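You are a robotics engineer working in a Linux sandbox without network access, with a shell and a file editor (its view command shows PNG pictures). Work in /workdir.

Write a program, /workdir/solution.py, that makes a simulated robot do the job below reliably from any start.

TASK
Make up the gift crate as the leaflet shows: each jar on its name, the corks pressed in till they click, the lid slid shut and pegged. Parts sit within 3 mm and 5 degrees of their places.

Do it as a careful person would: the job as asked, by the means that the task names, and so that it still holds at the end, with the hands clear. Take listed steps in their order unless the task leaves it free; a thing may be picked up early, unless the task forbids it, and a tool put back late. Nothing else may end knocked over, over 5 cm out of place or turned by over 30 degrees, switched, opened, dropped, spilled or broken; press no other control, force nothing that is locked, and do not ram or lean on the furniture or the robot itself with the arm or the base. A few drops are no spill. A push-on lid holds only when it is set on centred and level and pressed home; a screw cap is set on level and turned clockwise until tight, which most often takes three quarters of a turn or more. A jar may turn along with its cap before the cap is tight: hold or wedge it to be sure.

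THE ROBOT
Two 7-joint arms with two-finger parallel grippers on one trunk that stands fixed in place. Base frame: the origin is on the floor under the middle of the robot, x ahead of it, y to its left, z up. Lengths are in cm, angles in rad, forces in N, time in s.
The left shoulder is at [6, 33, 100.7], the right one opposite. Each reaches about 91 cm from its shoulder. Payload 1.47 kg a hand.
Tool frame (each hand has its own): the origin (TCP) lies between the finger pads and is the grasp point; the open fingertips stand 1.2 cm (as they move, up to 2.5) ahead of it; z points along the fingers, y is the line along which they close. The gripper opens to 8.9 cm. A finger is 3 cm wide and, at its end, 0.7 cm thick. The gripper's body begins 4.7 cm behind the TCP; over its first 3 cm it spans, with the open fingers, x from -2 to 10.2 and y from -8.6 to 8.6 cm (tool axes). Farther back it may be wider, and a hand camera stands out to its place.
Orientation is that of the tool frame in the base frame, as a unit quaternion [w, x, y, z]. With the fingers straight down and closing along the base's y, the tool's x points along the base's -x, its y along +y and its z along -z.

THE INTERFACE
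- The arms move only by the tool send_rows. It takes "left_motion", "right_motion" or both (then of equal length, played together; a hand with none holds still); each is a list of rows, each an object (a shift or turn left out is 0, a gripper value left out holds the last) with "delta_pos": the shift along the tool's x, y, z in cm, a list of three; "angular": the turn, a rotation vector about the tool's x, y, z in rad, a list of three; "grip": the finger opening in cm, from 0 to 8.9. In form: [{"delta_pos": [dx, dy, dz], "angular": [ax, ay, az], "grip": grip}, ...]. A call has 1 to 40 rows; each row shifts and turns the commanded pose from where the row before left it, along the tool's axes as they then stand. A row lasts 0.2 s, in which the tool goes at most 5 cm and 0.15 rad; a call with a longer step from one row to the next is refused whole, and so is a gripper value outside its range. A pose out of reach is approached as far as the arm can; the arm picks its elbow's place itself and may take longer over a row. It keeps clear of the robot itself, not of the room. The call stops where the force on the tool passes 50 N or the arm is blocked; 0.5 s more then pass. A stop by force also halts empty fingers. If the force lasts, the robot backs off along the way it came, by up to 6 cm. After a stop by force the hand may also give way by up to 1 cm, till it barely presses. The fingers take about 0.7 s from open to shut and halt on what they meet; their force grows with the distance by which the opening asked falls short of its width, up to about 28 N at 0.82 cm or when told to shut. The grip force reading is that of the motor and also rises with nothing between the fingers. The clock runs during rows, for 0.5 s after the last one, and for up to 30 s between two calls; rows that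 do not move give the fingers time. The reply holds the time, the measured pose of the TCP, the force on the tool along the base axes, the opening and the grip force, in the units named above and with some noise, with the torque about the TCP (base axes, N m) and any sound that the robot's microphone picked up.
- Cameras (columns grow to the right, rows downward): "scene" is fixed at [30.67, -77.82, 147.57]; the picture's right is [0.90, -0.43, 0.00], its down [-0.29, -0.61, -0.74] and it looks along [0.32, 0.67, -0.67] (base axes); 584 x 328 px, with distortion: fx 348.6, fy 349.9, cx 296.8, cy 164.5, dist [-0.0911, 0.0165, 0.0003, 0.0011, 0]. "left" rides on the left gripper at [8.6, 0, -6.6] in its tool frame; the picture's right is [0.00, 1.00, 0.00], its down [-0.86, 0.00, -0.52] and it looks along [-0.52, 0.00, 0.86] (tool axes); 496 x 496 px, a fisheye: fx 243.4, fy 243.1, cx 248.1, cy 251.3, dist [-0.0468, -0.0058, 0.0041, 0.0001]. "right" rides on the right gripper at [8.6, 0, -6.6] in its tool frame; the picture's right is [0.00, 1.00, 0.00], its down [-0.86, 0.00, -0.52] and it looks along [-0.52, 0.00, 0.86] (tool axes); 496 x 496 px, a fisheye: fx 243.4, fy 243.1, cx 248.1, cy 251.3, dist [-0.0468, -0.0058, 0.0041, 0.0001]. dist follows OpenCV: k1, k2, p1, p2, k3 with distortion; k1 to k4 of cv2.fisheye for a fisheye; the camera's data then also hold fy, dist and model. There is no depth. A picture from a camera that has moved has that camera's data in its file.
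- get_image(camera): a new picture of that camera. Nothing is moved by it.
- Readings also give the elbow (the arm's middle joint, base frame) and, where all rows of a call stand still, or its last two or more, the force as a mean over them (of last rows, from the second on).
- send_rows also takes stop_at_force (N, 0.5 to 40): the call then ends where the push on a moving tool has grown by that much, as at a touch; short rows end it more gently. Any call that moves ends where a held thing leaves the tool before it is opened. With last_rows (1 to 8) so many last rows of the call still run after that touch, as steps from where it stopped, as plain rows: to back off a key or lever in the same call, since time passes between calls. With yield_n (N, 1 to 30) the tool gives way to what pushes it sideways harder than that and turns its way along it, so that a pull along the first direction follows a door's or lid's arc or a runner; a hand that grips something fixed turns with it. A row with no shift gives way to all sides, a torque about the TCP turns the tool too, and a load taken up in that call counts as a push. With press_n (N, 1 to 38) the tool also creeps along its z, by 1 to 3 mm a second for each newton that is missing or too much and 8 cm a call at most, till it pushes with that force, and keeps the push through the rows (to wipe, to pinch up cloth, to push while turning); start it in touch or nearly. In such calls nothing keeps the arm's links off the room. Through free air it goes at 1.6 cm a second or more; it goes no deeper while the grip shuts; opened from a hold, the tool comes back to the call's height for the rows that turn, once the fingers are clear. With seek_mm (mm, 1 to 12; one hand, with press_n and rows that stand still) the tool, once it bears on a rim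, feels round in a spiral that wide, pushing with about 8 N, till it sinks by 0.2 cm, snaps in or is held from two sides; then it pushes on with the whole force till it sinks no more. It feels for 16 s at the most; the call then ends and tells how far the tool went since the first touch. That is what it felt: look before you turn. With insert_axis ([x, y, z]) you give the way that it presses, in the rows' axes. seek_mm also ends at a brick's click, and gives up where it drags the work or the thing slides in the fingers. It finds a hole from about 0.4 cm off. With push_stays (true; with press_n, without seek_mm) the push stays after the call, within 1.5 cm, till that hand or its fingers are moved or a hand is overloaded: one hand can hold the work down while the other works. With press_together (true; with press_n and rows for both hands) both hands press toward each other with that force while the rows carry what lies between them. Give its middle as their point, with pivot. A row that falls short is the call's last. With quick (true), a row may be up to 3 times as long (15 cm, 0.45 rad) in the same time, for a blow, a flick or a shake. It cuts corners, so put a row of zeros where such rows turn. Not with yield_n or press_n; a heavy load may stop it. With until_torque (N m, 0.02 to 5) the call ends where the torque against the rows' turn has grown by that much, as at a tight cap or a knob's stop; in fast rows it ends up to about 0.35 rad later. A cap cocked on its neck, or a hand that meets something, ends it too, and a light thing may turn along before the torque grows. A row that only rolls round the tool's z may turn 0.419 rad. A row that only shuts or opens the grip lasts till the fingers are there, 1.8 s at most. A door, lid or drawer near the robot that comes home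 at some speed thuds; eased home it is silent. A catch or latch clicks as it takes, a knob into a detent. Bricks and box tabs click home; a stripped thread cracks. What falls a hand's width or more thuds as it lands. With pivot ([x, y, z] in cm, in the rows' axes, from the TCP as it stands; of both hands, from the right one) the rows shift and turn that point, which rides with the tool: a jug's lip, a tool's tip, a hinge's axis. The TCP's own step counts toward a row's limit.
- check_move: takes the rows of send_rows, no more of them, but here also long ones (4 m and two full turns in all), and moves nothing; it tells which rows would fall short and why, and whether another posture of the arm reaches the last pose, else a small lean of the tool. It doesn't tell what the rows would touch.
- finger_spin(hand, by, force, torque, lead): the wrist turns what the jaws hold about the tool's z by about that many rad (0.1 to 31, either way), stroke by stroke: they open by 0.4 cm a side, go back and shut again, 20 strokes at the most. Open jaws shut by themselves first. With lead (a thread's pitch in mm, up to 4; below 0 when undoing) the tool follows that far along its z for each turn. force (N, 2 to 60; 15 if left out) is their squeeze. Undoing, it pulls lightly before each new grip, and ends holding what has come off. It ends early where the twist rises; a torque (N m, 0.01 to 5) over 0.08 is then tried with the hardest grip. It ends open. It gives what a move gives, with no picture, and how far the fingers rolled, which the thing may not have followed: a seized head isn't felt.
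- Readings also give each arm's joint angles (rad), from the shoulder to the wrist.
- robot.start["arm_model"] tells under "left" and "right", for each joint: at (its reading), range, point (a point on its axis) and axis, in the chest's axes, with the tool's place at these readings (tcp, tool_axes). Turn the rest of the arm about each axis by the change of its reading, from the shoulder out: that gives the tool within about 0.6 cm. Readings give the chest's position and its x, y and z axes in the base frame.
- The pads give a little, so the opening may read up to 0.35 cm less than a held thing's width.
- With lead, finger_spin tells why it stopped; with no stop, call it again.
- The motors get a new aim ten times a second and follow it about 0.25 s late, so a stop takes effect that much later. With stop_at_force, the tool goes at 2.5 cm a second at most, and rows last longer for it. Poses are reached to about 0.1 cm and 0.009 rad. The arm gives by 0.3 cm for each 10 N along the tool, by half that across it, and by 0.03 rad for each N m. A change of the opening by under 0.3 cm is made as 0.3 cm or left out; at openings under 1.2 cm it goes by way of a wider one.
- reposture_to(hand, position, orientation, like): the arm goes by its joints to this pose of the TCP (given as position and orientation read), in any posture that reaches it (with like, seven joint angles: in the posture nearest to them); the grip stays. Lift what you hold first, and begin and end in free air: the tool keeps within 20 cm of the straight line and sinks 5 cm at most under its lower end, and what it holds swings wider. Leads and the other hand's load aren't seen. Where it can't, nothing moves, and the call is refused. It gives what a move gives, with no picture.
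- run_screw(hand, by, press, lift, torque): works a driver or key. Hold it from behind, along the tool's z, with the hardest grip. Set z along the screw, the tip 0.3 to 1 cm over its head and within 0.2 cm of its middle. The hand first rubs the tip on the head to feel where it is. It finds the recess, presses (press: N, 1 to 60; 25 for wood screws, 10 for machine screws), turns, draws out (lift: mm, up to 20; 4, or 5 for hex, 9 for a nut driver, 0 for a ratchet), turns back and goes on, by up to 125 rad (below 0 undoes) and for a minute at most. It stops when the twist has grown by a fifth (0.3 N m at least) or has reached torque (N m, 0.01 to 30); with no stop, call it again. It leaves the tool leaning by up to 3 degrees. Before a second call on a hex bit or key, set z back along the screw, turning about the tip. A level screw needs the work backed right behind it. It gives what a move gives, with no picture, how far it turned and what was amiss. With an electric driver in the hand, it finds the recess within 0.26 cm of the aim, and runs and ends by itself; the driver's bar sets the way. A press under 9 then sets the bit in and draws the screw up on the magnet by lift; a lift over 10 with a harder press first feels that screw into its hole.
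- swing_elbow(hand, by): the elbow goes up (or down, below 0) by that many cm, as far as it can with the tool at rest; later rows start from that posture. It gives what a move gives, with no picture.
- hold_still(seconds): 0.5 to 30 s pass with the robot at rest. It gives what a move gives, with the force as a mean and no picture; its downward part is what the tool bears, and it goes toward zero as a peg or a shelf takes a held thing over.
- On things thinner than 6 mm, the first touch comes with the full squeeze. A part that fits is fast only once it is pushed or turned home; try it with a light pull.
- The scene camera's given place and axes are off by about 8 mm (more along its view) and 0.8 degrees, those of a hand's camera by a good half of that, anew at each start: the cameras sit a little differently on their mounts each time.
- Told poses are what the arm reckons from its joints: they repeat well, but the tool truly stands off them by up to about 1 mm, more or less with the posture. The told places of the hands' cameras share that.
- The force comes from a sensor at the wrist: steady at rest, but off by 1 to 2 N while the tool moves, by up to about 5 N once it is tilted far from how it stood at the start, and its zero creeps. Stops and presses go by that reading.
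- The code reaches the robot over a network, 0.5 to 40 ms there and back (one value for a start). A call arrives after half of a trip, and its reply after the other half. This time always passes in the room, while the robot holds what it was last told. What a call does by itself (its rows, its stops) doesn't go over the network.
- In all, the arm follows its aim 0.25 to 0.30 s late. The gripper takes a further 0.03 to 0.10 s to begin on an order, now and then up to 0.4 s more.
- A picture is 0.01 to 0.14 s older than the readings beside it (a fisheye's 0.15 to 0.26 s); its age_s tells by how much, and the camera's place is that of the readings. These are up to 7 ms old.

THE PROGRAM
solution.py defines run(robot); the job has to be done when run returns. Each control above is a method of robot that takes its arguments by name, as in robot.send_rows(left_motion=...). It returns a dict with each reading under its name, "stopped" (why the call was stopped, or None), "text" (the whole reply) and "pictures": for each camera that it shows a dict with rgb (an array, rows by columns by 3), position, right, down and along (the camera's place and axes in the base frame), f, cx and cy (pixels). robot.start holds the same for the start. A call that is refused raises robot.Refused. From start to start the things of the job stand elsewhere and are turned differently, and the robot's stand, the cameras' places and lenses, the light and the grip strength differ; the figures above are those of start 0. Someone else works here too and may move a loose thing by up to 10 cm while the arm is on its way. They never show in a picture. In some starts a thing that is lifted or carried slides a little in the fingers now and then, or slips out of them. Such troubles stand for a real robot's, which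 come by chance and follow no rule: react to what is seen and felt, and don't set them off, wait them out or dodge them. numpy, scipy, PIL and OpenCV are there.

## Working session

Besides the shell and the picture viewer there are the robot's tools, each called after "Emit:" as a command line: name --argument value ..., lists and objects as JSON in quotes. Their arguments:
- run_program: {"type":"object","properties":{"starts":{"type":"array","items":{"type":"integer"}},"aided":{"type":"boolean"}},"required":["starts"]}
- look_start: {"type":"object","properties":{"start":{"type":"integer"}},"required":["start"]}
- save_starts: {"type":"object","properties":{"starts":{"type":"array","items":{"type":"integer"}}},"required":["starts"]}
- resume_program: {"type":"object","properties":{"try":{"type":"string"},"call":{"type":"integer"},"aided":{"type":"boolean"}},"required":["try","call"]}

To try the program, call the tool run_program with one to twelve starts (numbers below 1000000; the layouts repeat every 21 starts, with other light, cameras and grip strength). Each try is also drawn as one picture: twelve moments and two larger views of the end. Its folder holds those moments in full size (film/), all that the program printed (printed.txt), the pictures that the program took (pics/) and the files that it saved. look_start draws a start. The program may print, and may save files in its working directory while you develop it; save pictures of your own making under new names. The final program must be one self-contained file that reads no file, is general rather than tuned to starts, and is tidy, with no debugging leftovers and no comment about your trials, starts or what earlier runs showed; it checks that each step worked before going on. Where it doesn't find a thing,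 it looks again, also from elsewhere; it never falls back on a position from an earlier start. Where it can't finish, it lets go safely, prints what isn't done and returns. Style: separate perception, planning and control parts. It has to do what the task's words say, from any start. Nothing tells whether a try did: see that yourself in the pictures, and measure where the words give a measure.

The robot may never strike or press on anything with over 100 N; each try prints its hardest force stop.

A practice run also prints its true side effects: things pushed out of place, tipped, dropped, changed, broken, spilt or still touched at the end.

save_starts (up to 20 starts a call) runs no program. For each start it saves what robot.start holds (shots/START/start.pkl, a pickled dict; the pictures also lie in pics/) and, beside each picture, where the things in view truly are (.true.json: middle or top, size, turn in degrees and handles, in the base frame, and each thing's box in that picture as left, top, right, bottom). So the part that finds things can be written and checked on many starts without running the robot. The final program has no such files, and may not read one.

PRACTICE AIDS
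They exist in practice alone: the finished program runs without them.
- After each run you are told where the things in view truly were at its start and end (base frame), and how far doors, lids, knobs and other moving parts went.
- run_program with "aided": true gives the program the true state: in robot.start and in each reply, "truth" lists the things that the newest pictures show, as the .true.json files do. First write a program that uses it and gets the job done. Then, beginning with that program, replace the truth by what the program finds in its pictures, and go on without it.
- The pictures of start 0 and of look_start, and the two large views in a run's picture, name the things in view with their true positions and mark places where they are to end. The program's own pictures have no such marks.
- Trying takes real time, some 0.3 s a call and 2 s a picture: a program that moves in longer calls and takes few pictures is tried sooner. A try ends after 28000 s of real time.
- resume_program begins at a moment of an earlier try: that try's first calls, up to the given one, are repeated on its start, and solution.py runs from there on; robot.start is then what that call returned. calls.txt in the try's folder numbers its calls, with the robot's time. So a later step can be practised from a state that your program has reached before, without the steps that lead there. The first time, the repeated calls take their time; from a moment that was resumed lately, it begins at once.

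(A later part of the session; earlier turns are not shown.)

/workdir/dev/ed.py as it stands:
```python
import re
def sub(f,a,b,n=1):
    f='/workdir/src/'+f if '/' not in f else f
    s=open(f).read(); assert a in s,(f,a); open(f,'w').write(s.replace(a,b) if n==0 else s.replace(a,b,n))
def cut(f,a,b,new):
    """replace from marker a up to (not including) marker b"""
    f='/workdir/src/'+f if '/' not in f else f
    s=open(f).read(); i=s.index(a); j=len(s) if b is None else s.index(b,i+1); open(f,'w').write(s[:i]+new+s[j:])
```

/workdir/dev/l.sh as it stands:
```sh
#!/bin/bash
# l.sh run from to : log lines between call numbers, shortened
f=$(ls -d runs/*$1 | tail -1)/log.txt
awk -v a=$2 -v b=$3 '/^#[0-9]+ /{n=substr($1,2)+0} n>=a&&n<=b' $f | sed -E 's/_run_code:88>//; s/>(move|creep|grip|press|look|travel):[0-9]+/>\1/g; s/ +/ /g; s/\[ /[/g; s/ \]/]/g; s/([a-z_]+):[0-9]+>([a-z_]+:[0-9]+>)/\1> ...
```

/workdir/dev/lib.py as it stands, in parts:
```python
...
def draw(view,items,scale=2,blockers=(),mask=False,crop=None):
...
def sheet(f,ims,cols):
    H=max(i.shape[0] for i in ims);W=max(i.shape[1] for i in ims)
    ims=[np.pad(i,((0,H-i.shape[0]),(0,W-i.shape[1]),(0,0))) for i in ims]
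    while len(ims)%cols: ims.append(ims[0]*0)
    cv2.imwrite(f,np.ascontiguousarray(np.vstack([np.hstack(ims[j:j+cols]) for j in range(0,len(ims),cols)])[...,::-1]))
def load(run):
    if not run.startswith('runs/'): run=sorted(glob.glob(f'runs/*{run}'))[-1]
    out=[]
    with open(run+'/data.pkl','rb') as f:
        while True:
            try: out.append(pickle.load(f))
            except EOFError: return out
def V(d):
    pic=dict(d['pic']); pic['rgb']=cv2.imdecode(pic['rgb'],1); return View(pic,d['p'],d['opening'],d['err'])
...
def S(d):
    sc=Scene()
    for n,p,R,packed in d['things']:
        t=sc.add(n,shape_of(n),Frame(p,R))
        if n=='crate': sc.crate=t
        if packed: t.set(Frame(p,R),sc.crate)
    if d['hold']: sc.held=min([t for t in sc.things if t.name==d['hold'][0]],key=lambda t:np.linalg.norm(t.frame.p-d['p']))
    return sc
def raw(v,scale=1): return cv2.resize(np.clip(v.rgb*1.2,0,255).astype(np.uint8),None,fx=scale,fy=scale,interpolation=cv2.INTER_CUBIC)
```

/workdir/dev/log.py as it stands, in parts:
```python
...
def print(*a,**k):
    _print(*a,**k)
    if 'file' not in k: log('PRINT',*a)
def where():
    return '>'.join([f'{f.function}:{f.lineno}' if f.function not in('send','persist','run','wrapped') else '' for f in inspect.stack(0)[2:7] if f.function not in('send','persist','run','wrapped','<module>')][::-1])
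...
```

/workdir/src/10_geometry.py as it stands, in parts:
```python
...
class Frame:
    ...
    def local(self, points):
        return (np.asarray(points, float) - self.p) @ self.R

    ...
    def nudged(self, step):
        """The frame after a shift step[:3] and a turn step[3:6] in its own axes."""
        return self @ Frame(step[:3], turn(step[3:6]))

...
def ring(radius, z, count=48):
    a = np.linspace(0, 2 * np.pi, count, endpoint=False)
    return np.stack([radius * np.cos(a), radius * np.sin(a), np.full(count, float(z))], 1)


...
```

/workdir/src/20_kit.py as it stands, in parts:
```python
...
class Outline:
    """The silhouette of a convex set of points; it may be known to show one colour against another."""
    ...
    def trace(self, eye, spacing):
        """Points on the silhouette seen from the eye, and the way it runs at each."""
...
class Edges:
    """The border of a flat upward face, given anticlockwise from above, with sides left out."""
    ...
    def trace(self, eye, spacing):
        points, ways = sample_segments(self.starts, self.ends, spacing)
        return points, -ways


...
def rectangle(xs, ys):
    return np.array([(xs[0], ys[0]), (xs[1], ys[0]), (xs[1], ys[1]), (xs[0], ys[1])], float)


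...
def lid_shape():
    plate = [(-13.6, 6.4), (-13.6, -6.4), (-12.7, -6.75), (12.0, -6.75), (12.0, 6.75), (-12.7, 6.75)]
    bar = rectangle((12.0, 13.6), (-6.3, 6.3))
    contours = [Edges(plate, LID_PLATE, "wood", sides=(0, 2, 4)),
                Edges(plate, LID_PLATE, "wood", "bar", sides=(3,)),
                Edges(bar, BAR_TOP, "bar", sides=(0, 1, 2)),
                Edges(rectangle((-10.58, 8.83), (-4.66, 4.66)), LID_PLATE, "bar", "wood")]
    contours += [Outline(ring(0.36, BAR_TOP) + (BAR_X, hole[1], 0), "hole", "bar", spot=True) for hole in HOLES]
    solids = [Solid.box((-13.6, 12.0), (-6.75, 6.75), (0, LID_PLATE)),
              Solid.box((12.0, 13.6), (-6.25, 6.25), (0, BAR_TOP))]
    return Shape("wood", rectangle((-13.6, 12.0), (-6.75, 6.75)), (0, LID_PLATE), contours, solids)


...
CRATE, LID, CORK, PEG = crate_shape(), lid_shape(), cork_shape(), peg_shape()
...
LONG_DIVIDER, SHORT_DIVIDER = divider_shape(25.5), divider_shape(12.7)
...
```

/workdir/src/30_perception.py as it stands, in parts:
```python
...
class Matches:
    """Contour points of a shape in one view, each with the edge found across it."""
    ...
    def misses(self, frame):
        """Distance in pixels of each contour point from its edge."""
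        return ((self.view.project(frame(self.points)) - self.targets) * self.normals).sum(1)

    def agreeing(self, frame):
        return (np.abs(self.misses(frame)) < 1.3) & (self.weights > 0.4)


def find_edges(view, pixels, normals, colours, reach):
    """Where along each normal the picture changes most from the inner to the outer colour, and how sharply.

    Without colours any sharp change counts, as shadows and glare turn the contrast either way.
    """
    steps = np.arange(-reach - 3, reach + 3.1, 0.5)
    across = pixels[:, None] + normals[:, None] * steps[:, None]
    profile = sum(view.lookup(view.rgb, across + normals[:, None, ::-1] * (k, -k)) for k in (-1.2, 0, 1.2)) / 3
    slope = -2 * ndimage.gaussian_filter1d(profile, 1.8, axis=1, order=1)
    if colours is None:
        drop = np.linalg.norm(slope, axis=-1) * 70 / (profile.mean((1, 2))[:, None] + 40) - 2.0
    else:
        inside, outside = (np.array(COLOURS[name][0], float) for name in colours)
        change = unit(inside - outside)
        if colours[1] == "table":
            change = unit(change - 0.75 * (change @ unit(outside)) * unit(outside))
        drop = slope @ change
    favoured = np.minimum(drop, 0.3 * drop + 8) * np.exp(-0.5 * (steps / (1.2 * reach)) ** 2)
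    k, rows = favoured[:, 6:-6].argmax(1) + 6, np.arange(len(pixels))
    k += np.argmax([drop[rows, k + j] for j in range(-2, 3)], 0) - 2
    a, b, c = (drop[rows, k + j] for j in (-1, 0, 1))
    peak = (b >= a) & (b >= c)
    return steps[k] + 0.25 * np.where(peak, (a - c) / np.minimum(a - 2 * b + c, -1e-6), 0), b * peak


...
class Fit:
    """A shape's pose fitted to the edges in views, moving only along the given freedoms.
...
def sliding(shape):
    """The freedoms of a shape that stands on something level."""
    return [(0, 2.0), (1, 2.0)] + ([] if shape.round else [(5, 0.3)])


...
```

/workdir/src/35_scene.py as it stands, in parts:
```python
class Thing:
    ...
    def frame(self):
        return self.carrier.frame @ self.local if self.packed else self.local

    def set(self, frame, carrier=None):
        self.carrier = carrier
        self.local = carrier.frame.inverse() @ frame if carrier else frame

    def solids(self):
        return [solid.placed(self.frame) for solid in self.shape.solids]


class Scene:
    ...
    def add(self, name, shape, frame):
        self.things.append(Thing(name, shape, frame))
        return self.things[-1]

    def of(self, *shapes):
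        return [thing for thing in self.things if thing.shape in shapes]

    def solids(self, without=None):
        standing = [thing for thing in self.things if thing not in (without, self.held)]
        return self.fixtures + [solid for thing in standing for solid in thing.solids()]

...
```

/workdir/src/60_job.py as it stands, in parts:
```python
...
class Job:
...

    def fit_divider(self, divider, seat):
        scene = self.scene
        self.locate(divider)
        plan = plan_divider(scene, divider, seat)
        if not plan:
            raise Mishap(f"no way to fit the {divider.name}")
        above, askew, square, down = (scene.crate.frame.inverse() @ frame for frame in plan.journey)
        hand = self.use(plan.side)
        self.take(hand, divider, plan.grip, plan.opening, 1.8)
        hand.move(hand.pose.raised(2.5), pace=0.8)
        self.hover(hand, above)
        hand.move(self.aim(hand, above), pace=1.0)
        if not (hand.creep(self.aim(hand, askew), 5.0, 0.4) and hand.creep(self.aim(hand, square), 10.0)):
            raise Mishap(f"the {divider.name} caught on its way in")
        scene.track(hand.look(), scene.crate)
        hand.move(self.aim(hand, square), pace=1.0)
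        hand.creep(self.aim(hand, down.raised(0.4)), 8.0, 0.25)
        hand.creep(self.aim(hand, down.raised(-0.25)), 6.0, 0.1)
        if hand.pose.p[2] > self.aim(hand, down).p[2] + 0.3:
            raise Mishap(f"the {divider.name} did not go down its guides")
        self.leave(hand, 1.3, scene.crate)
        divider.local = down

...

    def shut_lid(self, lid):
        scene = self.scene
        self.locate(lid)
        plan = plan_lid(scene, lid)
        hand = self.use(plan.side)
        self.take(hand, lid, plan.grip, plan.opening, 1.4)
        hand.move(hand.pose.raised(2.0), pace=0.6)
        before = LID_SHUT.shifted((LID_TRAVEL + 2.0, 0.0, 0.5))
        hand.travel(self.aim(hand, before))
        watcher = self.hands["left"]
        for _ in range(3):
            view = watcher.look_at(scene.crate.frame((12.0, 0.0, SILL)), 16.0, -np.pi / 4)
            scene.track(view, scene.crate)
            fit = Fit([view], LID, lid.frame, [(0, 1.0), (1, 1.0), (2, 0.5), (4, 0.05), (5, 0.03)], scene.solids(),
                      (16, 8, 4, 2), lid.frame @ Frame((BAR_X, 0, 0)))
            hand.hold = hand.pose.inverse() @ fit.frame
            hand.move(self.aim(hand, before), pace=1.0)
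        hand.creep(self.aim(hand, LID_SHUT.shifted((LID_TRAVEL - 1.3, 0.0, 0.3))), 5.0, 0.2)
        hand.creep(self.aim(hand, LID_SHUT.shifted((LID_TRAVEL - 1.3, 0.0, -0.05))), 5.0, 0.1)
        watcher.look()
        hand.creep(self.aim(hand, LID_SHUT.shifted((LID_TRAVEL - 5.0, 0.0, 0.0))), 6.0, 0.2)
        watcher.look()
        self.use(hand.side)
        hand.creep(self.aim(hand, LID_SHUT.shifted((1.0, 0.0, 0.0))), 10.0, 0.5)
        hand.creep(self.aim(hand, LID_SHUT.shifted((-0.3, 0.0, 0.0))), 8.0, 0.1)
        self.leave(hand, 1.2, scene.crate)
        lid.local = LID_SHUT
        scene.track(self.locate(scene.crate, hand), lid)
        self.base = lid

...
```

```bash
cd /workdir; for s in 2 3 4 5 6 7 8; do echo "== $s"; grep -E "held" runs/015_start$s/log.txt | grep PIC | sed -E 's/.*held //; s/ +/ /g; s/\[ /[/; s/off //' | awk '{gsub(/[\[\]]/,""); n=NF; m=0; for(i=n-4;i<=n-2;i++){v=$i<0?-$i:$i; if(v>m)m=v}; if(m>0.2||$n>1) printf "%s; ",$0; else printf "."}'; echo; done; dev/l.sh 015_start4 55 71 150 | sed -E 's/fit_divider/D/; s/stopped in row.*/STOP/'
```

```text
== 2
..short divider -4.46 -9.9 -10.29 tilt 90; 
== 3
..short divider -0.2 -0.04 -2.43 tilt 0; 
== 4
long divider -0.02 0.04 -0.42 tilt 0; long divider 0. 0.01 -0.44 tilt 0; long divider -0.05 -0.01 -0.46 tilt 0; 
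== 5
...................
== 6
...........honey jar 0.28 0.04 -0.39 tilt 6; .....
== 7
.................
== 8
.........................
#55 110s r take:1354>look>travel>move p[60.56 -6.35 83.24] a[89. 10. -0.] F[0.1 0.1 0.3] w2.05 g0.0 
#56 PIC 21 r D>take:1354>look 
 fit wood13 [60.51 -5.94 74.4] y-90.6 moved [-0.01 -0.03 0.] n103 sh1.00 dbt0.07 long divider err [0.01 -0.04]
#57 112s r D>take:1357>move p[60.51 -6.36 81.74] a[89. 10. -0.] F[0.3 0.3 0.1] w2.05 g0.0 
#58 115s r D>take:1358>creep p[60.49 -6.43 78.98] a[89. 10. -0.] F[0. 0.3 0.1] w2.05 g0.1 
#59 116s r D>take:1360>grip p[60.48 -6.43 78.98] a[89. 10. -0.] F[0. 0.2 0.1] w0.27 g23.4 
#60 118s r D:1413>move p[60.52 -6.44 81.46] a[89. 10. -0.] F[0.1 0.3 -0.5] w0.27 g23.8 
#61 122s r hover:1381>look>travel>move p[72.08 -4.87 87.1] a[72. 10. -0.] F[0.2 0.1 0.1] w0.27 g23.4 
#62 PIC 22 r D>hover:1381>look held long divider off [-0.02 0.04 -0.42] tilt 0
 fit wood16 [72.23 -4.37 74.] y-90.7 moved [-0. 0.06 0.] n320 sh0.96 dbt0.01 gift crate err [-0.07 0.03]
#63 123s r D:1415>move p[72.07 -4.87 87.1] a[72. 10. -0.] F[0.2 0.1 0.] w0.27 g23.2 
#64 126s r D:1416>creep p[72.07 -4.92 83.49] a[72. 10. -0.] F[-0.1 0.3 -0.1] w0.27 g23.1 
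#65 129s r D:1416>creep p[72.29 -4.9 83.52] a[89. 10. -0.] F[-0.1 -0.4 0.4] w0.32 g23.3 
#66 PIC 23 r D:1418>look held long divider off [0. 0.01 -0.44] tilt 0
 fit wood16 [72.28 -4.39 74.] y-87.6 moved [0.05 -0.02 0.] n300 sh1.00 dbt0.01 gift crate err [-0. 0.01]
#67 130s r D:1419>move p[72.31 -4.92 83.5] a[92. 10. -0.] F[0. -0.3 -0.4] w0.32 g23.2 
#68 135s r D:1420>creep p[72.3 -4.94 79.64] a[93. 10. -0.] F[-0.1 0.1 2.2] w0.32 g23.4 
#69 137s r D:1421>creep p[72.3 -4.94 79.64] a[93. 10. -0.] F[0.2 0.3 1.1] w0.32 g23.0 STOP
PRINT Trying again: the long divider did not go down its guides.
Traceback (most recent call last):
 File "solution.py", line 1659, in run
 try: job.run()
 ~~~~~~~^^
 File "solution.py", line 1583, in run
 self.persist(self.D, scene.of(LONG_DIVIDER)[0], Frame((0, 0, FLOOR)))
 ~~~~~~~~~~~~^^^^^^^^^^^^^^^^^^^^^^^^^^^^^^^^^^^^^^^^^^^^^^^^^^^^^^^^^^^^^^^^^^^
 File "solution.py", line 1572, in persist
 return step(*arguments)
 File "solution.py", line 1423, in D
 raise Mishap(f"the {divider.name} did not go down its guides")
<run_path>.Mishap: the long divider did not go down its guides

#70 PIC 24 l _run_module_as_main:203>_run_code:88 
#71 PIC 25 r _run_module_as_main:203>_run_code:88 held long divider off [-0.05 -0.01 -0.46] tilt 0
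PRINT FAILED Mishap('the long divider did not go down its guides') D call 71
PRINT cpu 16 pics 26
```

```bash
cd /workdir; for s in 6 8; do echo == $s; grep -A1 -E "shut_lid" runs/015_start$s/log.txt | grep -v -E "^--|take|locate|find|look:[0-9]+>travel" | sed -E 's/_run_code:88>//; s/shut_lid/L/; s/ +/ /g; s/stopped in row.*/STOP/' | cut -c1-140 | tail -19; done; grep -h "^jar" runs/015_start[5678]/log.txt | tr '\n' ';' | sed -E 's/jar //g; s/ +/ /g'
```

```text
== 6
#575 1104s l L:1554>use:1261>travel:1199>move:1188 p[58.03 41.95 96.17] a[-0. 6. 0.] F[ 0.5 0.4 -0.1] w8.88 g0.1 
#576 1113s r L:1555>creep:1205 p[ 70.81 -19.77 85.69] a[ -1. 0. -14.] F[ 0. -1.3 -3.1] w1.73 g27.8 
#577 1115s r L:1555>creep:1205 p[ 70.83 -17.85 85.7 ] a[ -1. 0. -14.] F[ 0.2 -1.3 -3.3] w1.73 g27.8 
#578 1119s r L:1556>creep:1205 p[ 70.84 -16.43 85.69] a[ -1. 0. -14.] F[-0.1 -1. -3.3] w1.73 g28.0 
#579 1120s r L:1557>leave:1371>grip:1217 p[ 70.85 -16.4 85.77] a[ -1. 0. -14.] F[0.2 0.1 0.1] w2.97 g0.0 
#580 1122s r L:1557>leave:1372>move:1188 p[ 70.88 -16.48 88.83] a[ -1. 0. -14.] F[ 0.1 0.2 -0.1] w2.97 g0.2 
 fit wood16 [71.41 -1.98 74. ] y-88.1 moved [0.37 0.92 0. ] n110 sh0.38 dbt0.04 sliding lid err [0.32 2.02]
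 fit wood16 [ 41.14 -11.08 74. ] y-97.5 moved [-0.56 0.02 0. ] n17 sh0.06 dbt0.12 sliding lid err [-30.01 -7.08]
 fit wood16 [40.64 21.23 74. ] y-92.1 moved [-0.86 -0.07 0. ] n38 sh0.14 dbt0.13 salt jar err [-27.17 -3.47]
 fit wood16 [ 40.38 -34.31 74. ] y-89.0 moved [-1.12 0.39 0. ] n66 sh0.21 dbt0.08 lid peg err [-15.71 14.69]
 fit wood16 [ 89.67 -28.04 74. ] y-96.9 moved [-1.03 -0.14 0. ] n36 sh0.12 dbt0.11 sliding lid err [ 18.52 -24.03]
 fit wood16 [ 40.65 -46.57 74. ] y-88.6 moved [-0.85 -0.27 0. ] n34 sh0.11 dbt0.11 lid peg err [-15.44 2.43]
 fit wood16 [ 41.38 -11.77 74. ] y-92.5 moved [ 0.28 -0.07 0. ] n38 sh0.11 dbt0.07 sliding lid err [-29.73 -7.77]
 fit wood16 [40.78 14.5 74. ] y-87.3 moved [-0.72 0.4 0. ] n41 sh0.12 dbt0.10 juniper jar err [-27.1 2.8]
 fit wood16 [ 40.36 -36.22 74. ] y-88.5 moved [-1.14 -0.32 0. ] n47 sh0.14 dbt0.12 lid peg err [-15.73 12.78]
 fit wood16 [ 40.6 -47.49 74. ] y-87.4 moved [-0.9 1.21 0. ] n57 sh0.15 dbt0.10 lid peg err [-15.48 1.51]
 self.persist(self.L, scene.of(LID)[0])
 ~~~~~~~~~~~~^^^^^^^^^^^^^^^^^^^^^^^^^^^^^^^^^
 File "solution.py", line 1559, in L
== 8
 fit wood16 [72.36 -3.57 74.03] y-85.1 moved [0.14 0.07 0. ] n286 sh0.98 dbt0.01 gift crate err [0.09 0.12]
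#511 1058s r L:1548>move:1188 p[ 76.03 -46.45 84.03] a[5. 5. 0.] F[ 0.3 0.3 -0.8] w1.6 g27.7 
#513 PIC 111 l L:1543>look_at:1236>look:1232 
 fit wood16 [72.34 -3.58 74.03] y-85.1 moved [-0.01 -0.01 0. ] n293 sh1.00 dbt0.01 gift crate err [0.07 0.11]
#514 1061s r L:1548>move:1188 p[ 75.98 -46.45 83.96] a[5. 5. 1.] F[ 0.3 0.3 -0.7] w1.6 g27.7 
#516 PIC 112 l L:1543>look_at:1236>look:1232 
 fit wood16 [72.33 -3.58 74.03] y-85.1 moved [-0.01 0. 0. ] n293 sh1.00 dbt0.01 gift crate err [0.06 0.11]
#517 1064s r L:1548>move:1188 p[ 75.98 -46.45 83.96] a[5. 5. 1.] F[ 0.3 0.3 -0.8] w1.6 g27.9 
#518 1068s r L:1549>creep:1205 p[ 75.64 -43.13 83.85] a[5. 5. 1.] F[ 0.2 0. -0.6] w1.6 g27.6 
#519 1070s r L:1550>creep:1205 p[ 75.68 -43.18 83.48] a[5. 5. 1.] F[ 0.1 0.1 -0.5] w1.6 g27.8 
#520 PIC 113 l L:1551>look:1232 
#521 1075s r L:1552>creep:1205 p[ 75.35 -39.48 83.52] a[5. 5. 1.] F[ 0.7 0.4 -0.2] w1.6 g28.1 
#522 PIC 114 l L:1553>look:1232 
#523 1079s l L:1554>use:1261>travel:1199>move:1188 p[58.05 42.02 96.1 ] a[0. 6. 0.] F[ 0.5 -0.2 -0.1] w8.87 g0.0 
#524 1088s r L:1555>creep:1205 p[ 73.61 -21.52 83.64] a[6. 5. 1.] F[0.3 1.7 3.4] w1.6 g27.6 STOP
#525 1090s r L:1556>creep:1205 p[ 73.69 -21.23 83.65] a[6. 5. 1.] F[-0.1 -0.1 3.1] w1.6 g27.4 STOP
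#526 1092s r L:1557>leave:1371>grip:1217 p[ 73.69 -21.23 83.65] a[6. 5. 1.] F[0.4 0.1 0. ] w2.75 g0.0 
#527 1094s r L:1557>leave:1372>move:1188 p[ 73.63 -21.35 86.47] a[6. 5. 1.] F[0.4 0.2 0.1] w2.75 g0.1 
 fit wood16 [72.23 -3.68 74.03] y-84.7 moved [-0.1 -0.1 0. ] n292 sh1.00 dbt0.02 gift crate err [-0.04 0.01]
pesto [ 0.16 -0.14];olive [-0.03 -0.06];pepper [ 0.01 -0.03];honey [-0.12 -0.08];salt [-0.03 0.04];chilli [-0.01 0.06];juniper [-0.09 -0.04];saffron [0.01 0.03];pesto [0.01 0.02];olive [-0.03 -0.07];pepper [-0. -0.03];honey [-0.13 -0.07];salt [-0.12 0.09];chilli [0. 0.02];juniper [-0.19 -0.13];saffron [-0.16 -0.04];pesto [0.03 0.01];olive [-0.03 -0.11];pepper [0.04 0.07];honey [ 0.05 -0.03];salt [ 0.05 -0.04];chilli [-0.01 -0.06];juniper [ 0.06 -0.05];saffron [0.03 0.04];pesto [0.02 0.01];olive [-0.04 -0.11];pepper [0.05 0.08];honey [ 0.07 -0.05];salt [ 0.11 -0.1 ];chilli [0.11 0.09];juniper [ 0.05 -0.04];saffron [-0.08 0.06];pesto [0.05 0.03];olive [0.07 0. ];pepper [ 0.02 -0.02];honey [-0.06 -0.09];salt [-0.01 0.05];chilli [ 0.01 -0.05];juniper [ 0.05 -0.04];saffron [ 0.04 -0. ];pesto [0.05 0.02];olive [0.05 0.01];pepper [ 0.02 -0.04];honey [-0.06 -0.1 ];salt [0.07 0.07];chilli [ 0.14 -0.18];juniper [ 0.03 -0.03];pesto [ 0.19 -0.27];olive [-0.08 0.01];pepper [-0.07 0.05];honey [-0.01 0.05];salt [ 0.07 -0.03];chilli [0.01 0.06];juniper [-0.13 -0.02];saffron [-0.01 -0.01];pesto [ 0.18 -0.27];olive [-0.06 0.02];pepper [-0.07 0.05];honey [-0.02 0.05];salt [0.28 0.05];chilli [-0.08 0.24];juniper [ 0.11 -0.17];saffron [-0.09 -0.05];
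```

```bash
cd /workdir; grep -n "fit wood15" runs/015_start6/log.txt | tail -3 | cut -c1-150;  grep -n "fit wood15" runs/015_start8/log.txt | tail -3| cut -c1-150; grep -E "^#(56[89]|57[0-4]) " runs/015_start6/log.txt | sed -E 's/ +/ /g' | cut -c1-130; grep -E "^#52[45] " runs/015_start8/log.txt | cut -c100-; for s in 2 3; do grep -B3 "left the tool" runs/015_start$s/log.txt | head -4| sed -E 's/ +/ /g; s/the held.*one//' | cut -c1-200; done
cat > dev/t.py <<'E'
exec(open('/workdir/dev/lib.py').read())
ims=[]
for run in ('015_start6','015_start8'):
    D=load(run); L=[d for d in D if 'shut_lid' in d['where'] and d['side']=='left']
    for d in (L[0],L[2],L[4]):
        v=V(d); sc=S(d); lid=sc.of(LID)[0]; ims.append(draw(v,[(LID,lid.frame)],1,sc.solids(lid)))
sheet('v/a.png',ims,3)
E
rm v/a.png; python3 dev/t.py
```

```text
790:   fit wood15 [ 71.01 -32.06  80.43] y-90.4 moved [ 0.11  0.8  -0.54] n68 sh0.58 dbt0.31 sliding lid err [0.01 0.81]
795:   fit wood15 [ 70.76 -32.79  82.86] y-90.9 moved [-0.17  0.04  1.77] n72 sh0.73 dbt0.47 sliding lid err [-0.14  0.51]
800:   fit wood15 [ 71.14 -32.66  80.54] y-90.0 moved [ 0.21  0.38 -0.28] n64 sh0.59 dbt0.34 sliding lid err [0.04 0.81]
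784:   fit wood15 [72.13 -3.72 80.33] y-84.3 moved [-0.17  0.81  0.  ] n88 sh0.52 dbt0.03 gift crate err [-0.17  0.38]
790:   fit wood15 [72.14 -3.72 80.33] y-84.3 moved [-0.15  0.79  0.  ] n97 sh0.58 dbt0.03 gift crate err [-0.16  0.38]
796:   fit wood15 [72.16 -3.71 80.33] y-84.3 moved [-0.12  0.81  0.  ] n87 sh0.51 dbt0.03 gift crate err [-0.14  0.39]
#568 PIC 151 l shut_lid:1543>look_at:1236>look:1232 
#569 1089s r shut_lid:1548>move:1188 p[ 70.62 -45.83 86.2 ] a[ -1. 0. -14.] F[ 0.5 0.5 -3.2] w1.76 g27.5 
#570 1094s r shut_lid:1549>creep:1205 p[ 70.63 -42.54 85.8 ] a[ -1. 0. -15.] F[ 0.1 -2.1 -2.7] w1.76 g28.0 
#571 1095s r shut_lid:1550>creep:1205 p[ 70.58 -42.47 85.56] a[ -1. 0. -15.] F[ 0.6 -0.8 -3.3] w1.76 g28.0 
#572 PIC 152 l shut_lid:1551>look:1232 
#573 1100s r shut_lid:1552>creep:1205 p[ 70.63 -38.9 85.56] a[ -1. 0. -14.] F[ 0.6 -1.7 -3. ] w1.76 g27.6 
#574 PIC 153 l shut_lid:1553>look:1232 
 stopped in row 39 (right hand): the force on the tool changed by as much as was asked; the commanded pose now lies on the row's line, as far along as the tool got 
7.4 stopped in row 9 (right hand): the force on the tool changed by as much as was asked; the commanded pose now lies on the row's line, as far along as the tool got 
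#88 171s r fit_divider:1412>take:1358>creep:1205 p[ 53.17 -36.03 78.92] a[-1. 10. -0.] F[ 0.1 -0.4 0. ] w2.05 g0.0 
#89 172s r fit_divider:1412>take:1360>grip:1217 p[ 53.17 -36.03 78.93] a[-1. 10. -0.] F[-0.1 -0.3 0.1] w0.29 g25.1 
#90 175s r fit_divider:1413>move:1188 p[ 53.14 -36.01 81.36] a[-1. 10. -0.] F[ 0. -0.3 -0.3] w0.29 g24.5 
#91 179s r hover:1381>look:1231>travel:1199>move:1188 p[ 63.78 -10.4 87.14] a[19. 10. -0.] F[ 0.1 -0.9 0.3] w0.0 g20.3 stopped in row 18 (right hand):  
#91 180s r fit_divider:1412>take:1357>move:1188 p[ 54.27 -27.81 81.5 ] a[ 3. 5. -0.] F[ 0.2 -0.6 0.2] w2.0 g0.1 
#92 183s r fit_divider:1412>take:1358>creep:1205 p[ 54.34 -27.78 78.65] a[ 3. 5. -0.] F[ 0.4 -0.5 0.4] w2.0 g0.0 
#93 184s r fit_divider:1412>take:1360>grip:1217 p[ 54.34 -27.78 78.67] a[ 3. 5. -0.] F[ 0.4 -0.4 0.4] w0.28 g24.3 
#94 186s r fit_divider:1413>move:1188 p[ 54.32 -27.74 81.1 ] a[ 3. 5. -0.] F[0.1 0.3 0.1] w0.0 g22.1 stopped in row 8 (right hand):  
```

View /workdir/v/a.png

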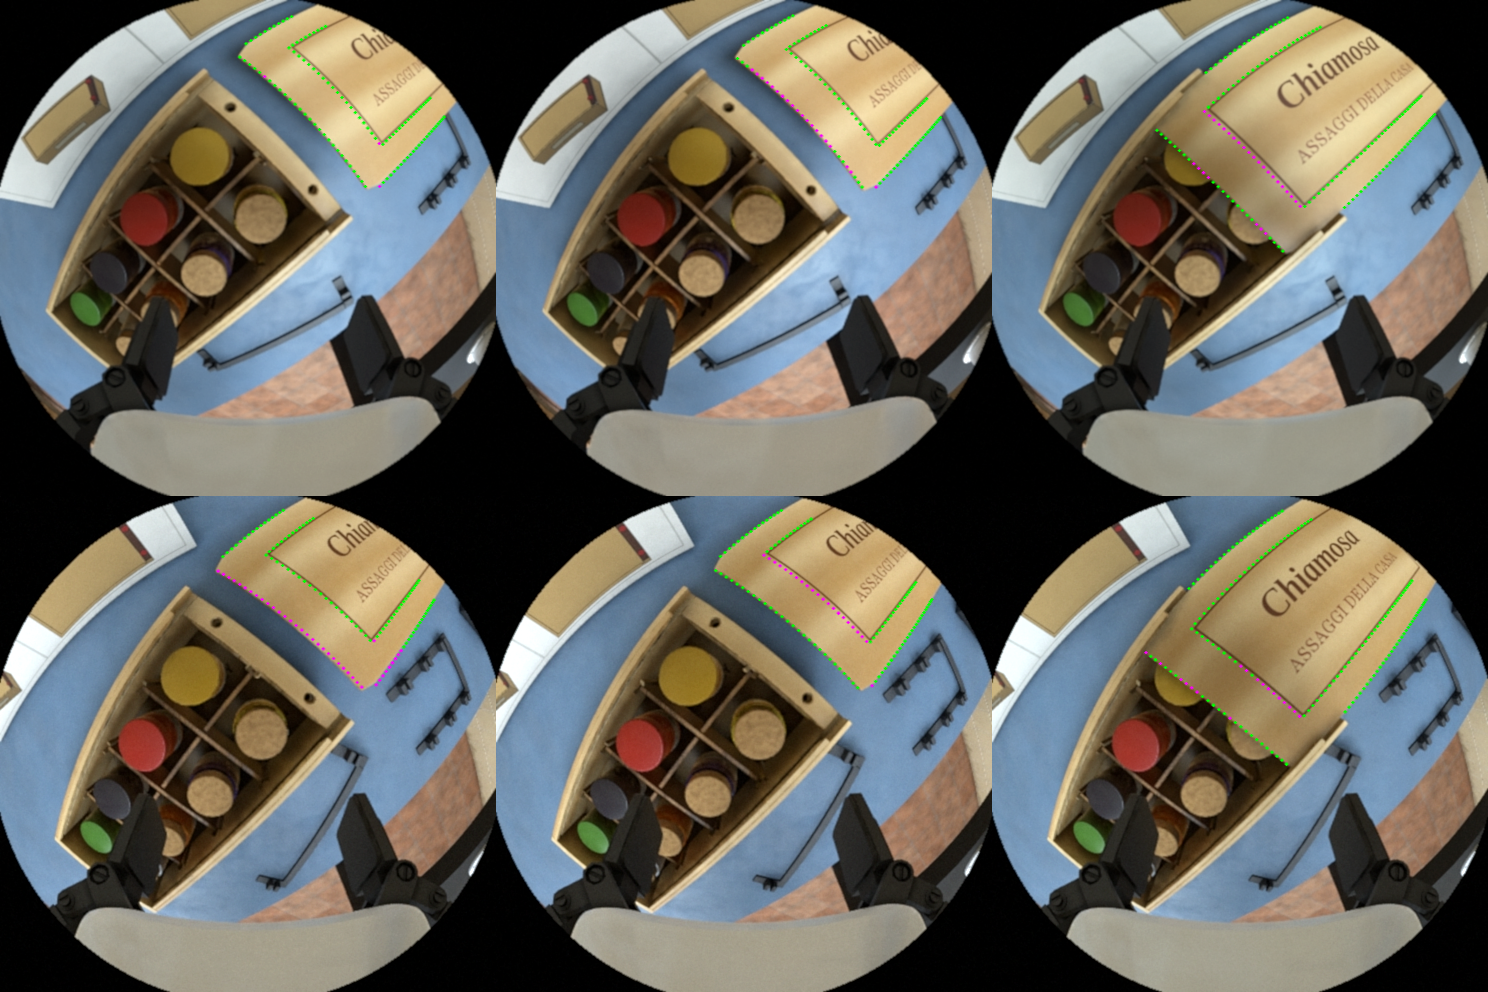

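```bash
cd /workdir; cat > dev/t.py <<'E'
exec(open('/workdir/dev/lib.py').read())
for run in ('015_start5','015_start6','015_start8','014_start1','014_start9'):
    D=load(run); L=[d for d in D if 'shut_lid' in d['where'] and d['side']=='left'][:5]
    print(run,[ (t['centre'][2],t['tilt'],t['yaw']) for d in L for t in d['truth'] if 'sliding' in t['name']], [round(np.degrees(S(d).of(LID)[0].frame.tilt),1) for d in L])
print([t for t in L[0]['truth'] if 'sliding' in t['name']])
E
python3 dev/t.py; dev/l.sh 015_start6 553 567 130 | grep -v fit | sed -E 's/shut_lid/L/'; grep -E "shut_lid.*(creep|move)" runs/015_start5/log.txt | grep -v look | sed -E 's/ +/ /g; s/shut_lid/L/' | cut -c1-120 | sed -n '3,14p'
```

```text
015_start5 [(81.7, 1, -88.0), (81.8, 1, -88.0), (81.8, 1, -88.0), (81.3, 1, -88.0), (81.3, 1, -88.0)] [np.float64(0.5), np.float64(0.7), np.float64(0.7), np.float64(0.7), np.float64(0.1)]
015_start6 [(81.9, 0, -90.0), (81.8, 1, -90.0), (81.7, 1, -90.0), (81.2, 1, -90.0), (81.3, 1, -90.0)] [np.float64(0.3), np.float64(0.0), np.float64(0.0), np.float64(0.1), np.float64(0.1)]
015_start8 [(81.8, 0, -85.0), (81.8, 0, -85.0), (81.8, 1, -85.0), (81.4, 1, -85.0), (81.3, 1, -85.0)] [np.float64(0.2), np.float64(0.1), np.float64(0.3), np.float64(0.3), np.float64(0.3)]
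014_start1 [(81.8, 0, -91.0), (81.9, 0, -91.0), (81.9, 0, -91.0), (81.4, 0, -91.0), (81.4, 0, -91.0)] [np.float64(0.3), np.float64(0.3), np.float64(0.3), np.float64(0.3), np.float64(0.3)]
014_start9 [(81.8, 0, -87.0), (81.9, 0, -87.0), (81.9, 0, -87.0), (81.5, 0, -87.0), (81.4, 0, -87.0)] [np.float64(0.2), np.float64(0.1), np.float64(0.1), np.float64(0.3), np.float64(0.2)]
[{'name': 'sliding lid', 'centre': [72.1, -34.5, 81.8], 'size': [27.2, 13.5, 2.0], 'yaw': -87.0, 'tilt': 0, 'foot_top_z': [80.8, 82.8], 'handles': [[72.8, -47.2, 82.0]]}]
#553 PIC 147 r L>locate:1285>look_at:1236>look 
 plan_rigid right c0.0 [12.75 0. 3.08] [90. -0. 0.] to [71.03 -3.75 80.3] 0.0s
#554 1064s r take:1354>look>travel>move p[71.03 -16.75 87.31] a[-0. 0. 0.] F[0.1 0. -0.1] w3.35 g0.0 
#555 PIC 148 r L>take:1354>look 
#556 1066s r L>take:1357>move p[71.02 -16.76 85.83] a[-0. 0. 0.] F[0.2 0. -0.1] w3.35 g0.0 
#557 1068s r L>take:1358>creep p[71.03 -16.74 83.39] a[-0. 0. 0.] F[0.3 0. -0.2] w3.35 g0.0 
#558 1070s r L>take:1360>grip p[71.03 -16.74 83.4] a[-0. 0. 0.] F[-0.5 -0.4 0.4] w1.59 g28.2 
#559 1072s r L:1538>move p[71.04 -16.76 85.33] a[-0. 0. -0.] F[0.3 1.8 -5.] w1.65 g27.6 
#560 1076s r L:1540>travel>move p[70.79 -45.63 84.02] a[-0. 0. 0.] F[0.6 0.2 -1.2] w1.59 g27.9 
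#561 1080s l look_at:1236>look>travel>move p[65.81 -9.69 88.42] a[-45. 10. -0.] F[0.3 0.7 -0.3] w8.88 g0.0 
#562 PIC 149 l L>look_at:1236>look 
#563 1082s r L:1548>move p[70.69 -45.86 86.33] a[-1. 0. -7.] F[0.1 0.9 -3.3] w1.65 g28.1 
#564 1083s l look_at:1236>look>travel>move p[65.82 -9.69 88.42] a[-45. 10. -0.] F[0.4 0.7 -0.3] w8.88 g0.1 
#565 PIC 150 l L>look_at:1236>look 
#566 1086s r L:1548>move p[70.91 -46.14 84.19] a[-0. 0. -6.] F[-0.3 -2.3 -1.8] w1.67 g27.3 
#567 1087s l look_at:1236>look>travel>move p[65.83 -9.71 88.41] a[-45. 10. -0.] F[0.4 0.7 -0.3] w8.88 g0.0 
#493 982s r L:1538>move:1188 p[ 72.87 -52.14 79.06] a[ 0. -0. 0.] F[ 0. 0.4 -0.8] w1.6 g27.9 
#494 984s r L:1540>travel:1199>move:1188 p[ 73.17 -46.19 83.75] a[ 2. -1. 0.] F[-0.1 0.3 -0.7] w1.6 g27.7 
#497 990s r L:1548>move:1188 p[ 73.13 -46.3 83.68] a[ 2. -1. 1.] F[ 0. 0.3 -0.6] w1.6 g28.2 
#500 992s r L:1548>move:1188 p[ 73.13 -46.3 83.68] a[ 2. -1. 1.] F[-0.1 0.4 -0.7] w1.6 g27.9 
#503 995s r L:1548>move:1188 p[ 73.13 -46.3 83.65] a[ 2. -1. 1.] F[-0.1 0.2 -0.5] w1.6 g28.3 
#504 1000s r L:1549>creep:1205 p[ 72.99 -42.94 83.55] a[ 2. -1. 1.] F[-0.4 0.3 -0.7] w1.6 g27.7 
#505 1002s r L:1550>creep:1205 p[ 72.99 -42.97 83.22] a[ 2. -1. 1.] F[-0.5 0.1 0. ] w1.6 g28.1 
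#507 1006s r L:1552>creep:1205 p[ 72.84 -39.27 83.16] a[ 2. -0. 1.] F[ 0. 0.3 -0.3] w1.6 g28.1 
#509 1011s l L:1554>use:1261>travel:1199>move:1188 p[58.08 42.04 95.96] a[ 0. 6. -0.] F[-0.2 -0.6 -1.1] w8.88 g0.0 
#510 1019s r L:1555>creep:1205 p[ 72.27 -20.08 83.47] a[ 2. -0. 0.] F[-0.8 -0.3 0.8] w1.6 g27.6 
#511 1021s r L:1555>creep:1205 p[ 72.2 -17.98 83.49] a[ 2. -0. 0.] F[-1.1 0.1 0.9] w1.6 g27.6 
#512 1025s r L:1556>creep:1205 p[ 72.02 -17.02 83.48] a[ 2. -0. 1.] F[ 2.1 -2. 3.1] w1.6 g27.8 
```

```bash
cd /workdir; grep -A1 -E "PIC.*shut_lid:1559>locate:1285|PIC.*shut_lid:15[0-9]+>locate:[0-9]+>look_at" runs/015_start6/log.txt | head -8| cut -c1-140; grep -E "shut_lid:155[56]" runs/015_start6/log.txt | head -3 | sed -E 's/ +/ /g' | cut -c1-120; tail -42 runs/015_start7/log.txt | grep -E "fit|PIC" | cut -c1-140 | tail -5;  grep -B1 -A1 "take:1354>look" runs/015_start0/log.txt | grep -v "^--" | head -4 | cut -c1-150
cat > dev/t.py <<'E'
exec(open('/workdir/dev/lib.py').read())
ims=[]
D=load('015_start6'); d=[d for d in D if 'shut_lid' in d['where'] and 'locate' in d['where']][1]; v=V(d); sc=S(d); ims.append(draw(v,[(CRATE,sc.crate.frame)],1,sc.solids(sc.crate)))
D=load('015_start7'); d=D[-3]; v=V(d); sc=S(d); ims.append(draw(v,[(CORK,c.frame) for c in sc.of(CORK)],2,crop=(sc.crate.frame((6,0,5)),248)))
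D=load('015_start0'); d=[d for d in D if 'take' in d['where']][0]; v=V(d); sc=S(d); ims.append(draw(v,[(CRATE,sc.crate.frame)],1,sc.solids(sc.crate)))
D=load('015_start2'); ims+=[raw(V(D[-1]))]
D=load('015_start4'); d=D[22]; v=V(d); sc=S(d); ims.append(draw(v,[(LONG_DIVIDER,sc.held.frame)],1))
D=load('015_start6'); d=[d for d in D if d['hold'] and 'honey' in d['hold'][0]][0]; v=V(d); sc=S(d); ims.append(draw(v,[(sc.held.shape,sc.held.frame)],1))
sheet('v/a.png',ims,3)
E
rm v/a.png; python3 dev/t.py
```

```text
#395 PIC 91 r shut_lid:1534>locate:1285>look_at:1236>look:1232 
   fit wood15 [ 73.41 -37.1   74.  ] y-91.4 moved [-0.02  0.05  0.  ] n361 sh1.00 dbt0.02 sliding lid err [-0.19  0.  ]
--
#424 PIC 98 r shut_lid:1559>locate:1285>look_at:1236>look:1232 
   fit wood16 [70.65 -2.69 74.  ] y-93.1 moved [-0.39  0.22  0.  ] n73 sh0.27 dbt0.10 sliding lid err [-0.57  0.41]
--
#474 PIC 119 r shut_lid:1534>locate:1285>look_at:1236>look:1232 
   fit wood15 [71.11 -3.53 80.3 ] y-90.8 moved [0.08 0.22 0.  ] n221 sh1.00 dbt0.02 sliding lid err [-0.09 -0.03]
#418 822s r shut_lid:1555>creep:1205 p[ 70.94 -19.68 83.28] a[-1. -0. 1.] F[ 0.1 -3.4 2.6] w1.59 g28.5 
#419 823s r shut_lid:1555>creep:1205 p[ 70.97 -17.69 83.26] a[-1. -0. 1.] F[ 0.2 -3.6 2.6] w1.59 g27.5 
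#420 827s r shut_lid:1556>creep:1205 p[ 71.02 -16.35 83.25] a[-1. -0. 1.] F[ 0.1 -3.6 3.2] w1.59 g27.9 
#401 PIC 93 r centre_jar:1497>measure_jar:1488>look_at:1236>look:1232 
   fit wood16 [71.76 -3.24 74.  ] y-85.4 moved [ 0. -0.  0.] n238 sh1.00 dbt0.01 gift crate err [-0.01 -0.04]
   fit cork2 [ 69.51 -12.8   78.05] y-85.4 moved [0.   0.01 0.  ] n28 sh0.56 dbt0.03 
#402 PIC 94 l _run_module_as_main:203>_run_code:88 
#403 PIC 95 r _run_module_as_main:203>_run_code:88 
   plan_rigid right c0.0 [ 0.   -6.8   8.68] [ 0. -0.  0.] to [69.27 -4.08 74.  ] 0.0s
#55 110s r take:1354>look:1231>travel:1199>move:1188 p[65.71 -4.27 86.4 ] a[-102.    0.   -0.] F[-0.1  0.   0.1] w2.24 g0.1  
#56 PIC 21 r bring_crate_near:1398>take:1354>look:1232 
   fit wood16 [72.13 -5.61 74.  ] y-99.2 moved [-0.15 -0.03  0.  ] n39 sh0.10 dbt0.06 gift crate err [-7.34  0.5 ]
```

View /workdir/v/a.png

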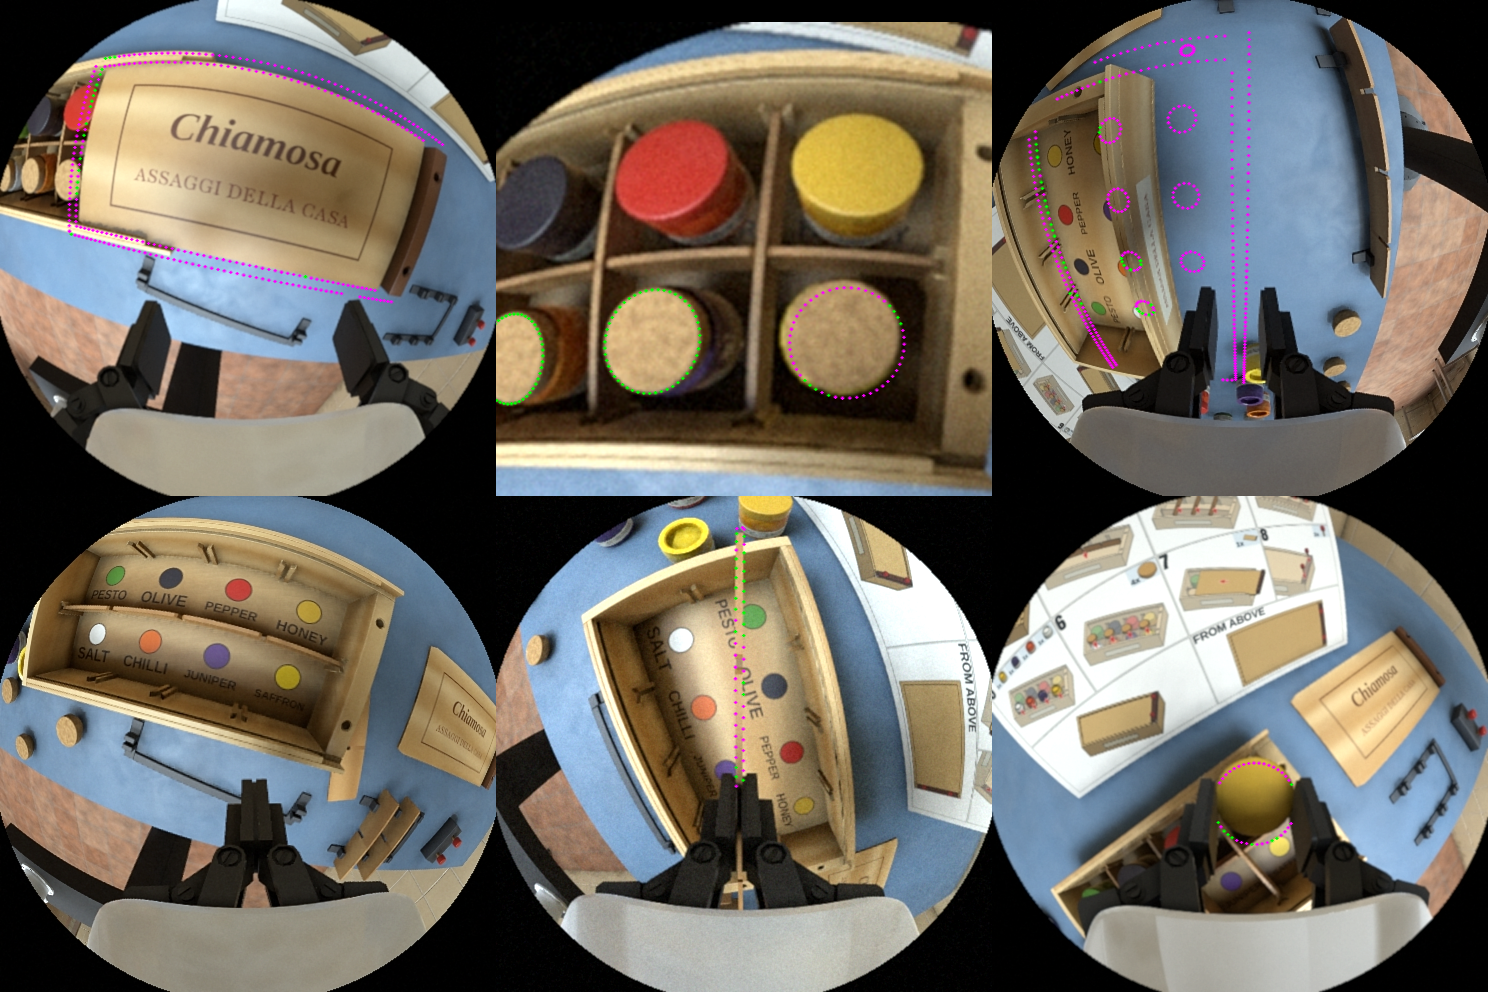

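```bash
cd /workdir
python3 - <<'E'
exec(open('dev/ed.py').read())
sub('30_perception.py','''    if colours is None:
        drop = np.linalg.norm(slope, axis=-1) * 70 / (profile.mean((1, 2))[:, None] + 40) - 2.0
    else:''','''    if colours is None:
        drop = np.linalg.norm(slope, axis=-1) * 70 / (profile.mean((1, 2))[:, None] + 40) - 2.0
    elif colours[0] == colours[1]:
        drop = 8 * ndimage.gaussian_filter1d(profile.mean(-1), 2.0, axis=1, order=2)
    else:''')
sub('30_perception.py','''    Without colours any sharp change counts, as shadows and glare turn the contrast either way.
''','''    Without colours any sharp change counts, as shadows and glare turn the contrast either way.
    With the same colour on both sides it is a thin dark line that is sought.
''')
sub('20_kit.py','LID_PLATE, "bar", "wood")]','LID_PLATE, "wood", "wood")]')
E
cat > dev/t.py <<'E'
exec(open('/workdir/dev/lib.py').read())
def model(q):
    px0,px1,py,pz,b0,b1,by,bz,hx,hr,nose,half=q
    plate = [(nose, 6.4), (nose, -6.4), (-12.7, -half), (12.0, -half), (12.0, half), (-12.7, half)]
    bar=rectangle((b0,b1),(-by,by))
    return [Edges(plate, pz, "wood", sides=(0, 2, 4)),Edges(bar,bz,'bar',sides=(0,1,2)),Edges(rectangle((b0,b1),(-by,by)),pz,'bar','wood',sides=(3,)),Edges(rectangle((px0,px1),(-py,py)),pz,'wood','wood')]+[Outline(ring(hr,bz)+(hx,y,0),'hole','bar') for y in(4,-4)]
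items=[]
for run in ('014_start9','014_start1','015_start5','015_start8'):
    D=load(run); seen=set()
    for d in D:
        sc=S(d); L=sc.of(LID)
        if not L or d['side']!='right': continue
        v=V(d); lid=L[0]; key=tuple(np.round(v.eye.p/2))
        if np.linalg.norm(v.eye.p-lid.frame((3,0,0)))>26 or lid is sc.held or key in seen: continue
        seen.add(key); bl=sc.solids(lid)+(sc.held.solids() if sc.held else [])
        f=Fit([v],LID,lid.frame,sliding(LID),bl)
        if f.count>100 and f.share>0.7: items.append([v,f.frame,bl,(run,d['n'],lid.packed)])
print([i[3][1:] for i in items])
q=np.array([-10.45,8.8,4.6,0.4,12.0,13.6,6.25,2.0,12.8,0.38,-13.6,6.75]); N=len(q); x=np.r_[q,np.zeros(4*len(items))]
def fr(x,k): s=x[N+4*k:N+4+4*k]; return items[k][1].nudged(np.r_[s[:3],0,0,s[3]])
for it in range(3):
    M=[]
    for k,(v,f,bl,_) in enumerate(items):
        for j,c in enumerate(model(x[:N])):
            m=Matches(v,LID,fr(x,k),3,bl,[c])
            if len(m.points)==0: continue
            eye=fr(x,k).local(v.eye.p); P0=c.trace(eye,0.45)[0]; idx=[np.linalg.norm(P0-p,axis=1).argmin() for p in m.points]
            J=[]
            for a in range(N):
                qq=x[:N].copy(); qq[a]+=1e-3; P1=model(qq)[j].trace(eye,0.45)[0]
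                d=(P1-P0)[idx]/1e-3 if len(P1)==len(P0) else 0*m.points
                J.append(np.where(np.abs(d)<3,d,0))
            M.append((k,m,m.points.copy(),np.array(J),j))
    q0=x[:N].copy()
    def res(x):
        out=[]
        for k,m,P,J,j in M:
            m.points=P+np.tensordot(x[:N]-q0,J,1); out.append(m.misses(fr(x,k))*m.weights)
        return np.concatenate(out+[x[N+2::4]/0.02,(x[:N]-q)/0.5,[(x[5]-13.6)/0.01]])
    x=least_squares(res,x,loss='cauchy',f_scale=0.5).x
print(x[:N],x[N+2::4]); print([round(np.mean(np.concatenate([m.agreeing(fr(x,k)) for k,m,P,J,j in M if j==jj])),2) for jj in range(6)])
E
python3 dev/t.py
```

```text
[(87, False), (88, False), (97, True), (90, False), (91, False), (97, True), (100, True), (106, False), (113, True), (119, True), (108, False), (109, False)]
[-10.166   8.754   4.496   0.565  11.923  13.6     6.269   2.014  12.741   0.362 -13.304   6.661] [ 0.001 -0.002  0.003 -0.006 -0.062  0.023  0.003 -0.016  0.058  0.007 -0.039 -0.069]
[np.float64(1.0), np.float64(0.81), np.float64(0.99), np.float64(1.0), np.float64(0.9), np.float64(0.93)]
```

```bash
cd /workdir; sed -i 's|\[(x\[5\]-13.6)/0.01\]|[(x[3]-0.38)/0.0001,(x[10]+13.6)/0.001]|' dev/t.py; python3 dev/t.py | tail -2
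```

```text
[-10.435   8.635   4.532   0.38   11.833  13.51    6.311   1.862  12.644   0.363 -13.6     6.715] [ 0.003  0.054  0.068  0.002  0.01   0.086  0.076 -0.002  0.123  0.086 -0.03   0.001]
[np.float64(1.0), np.float64(0.79), np.float64(0.99), np.float64(1.0), np.float64(0.91), np.float64(0.92)]
```

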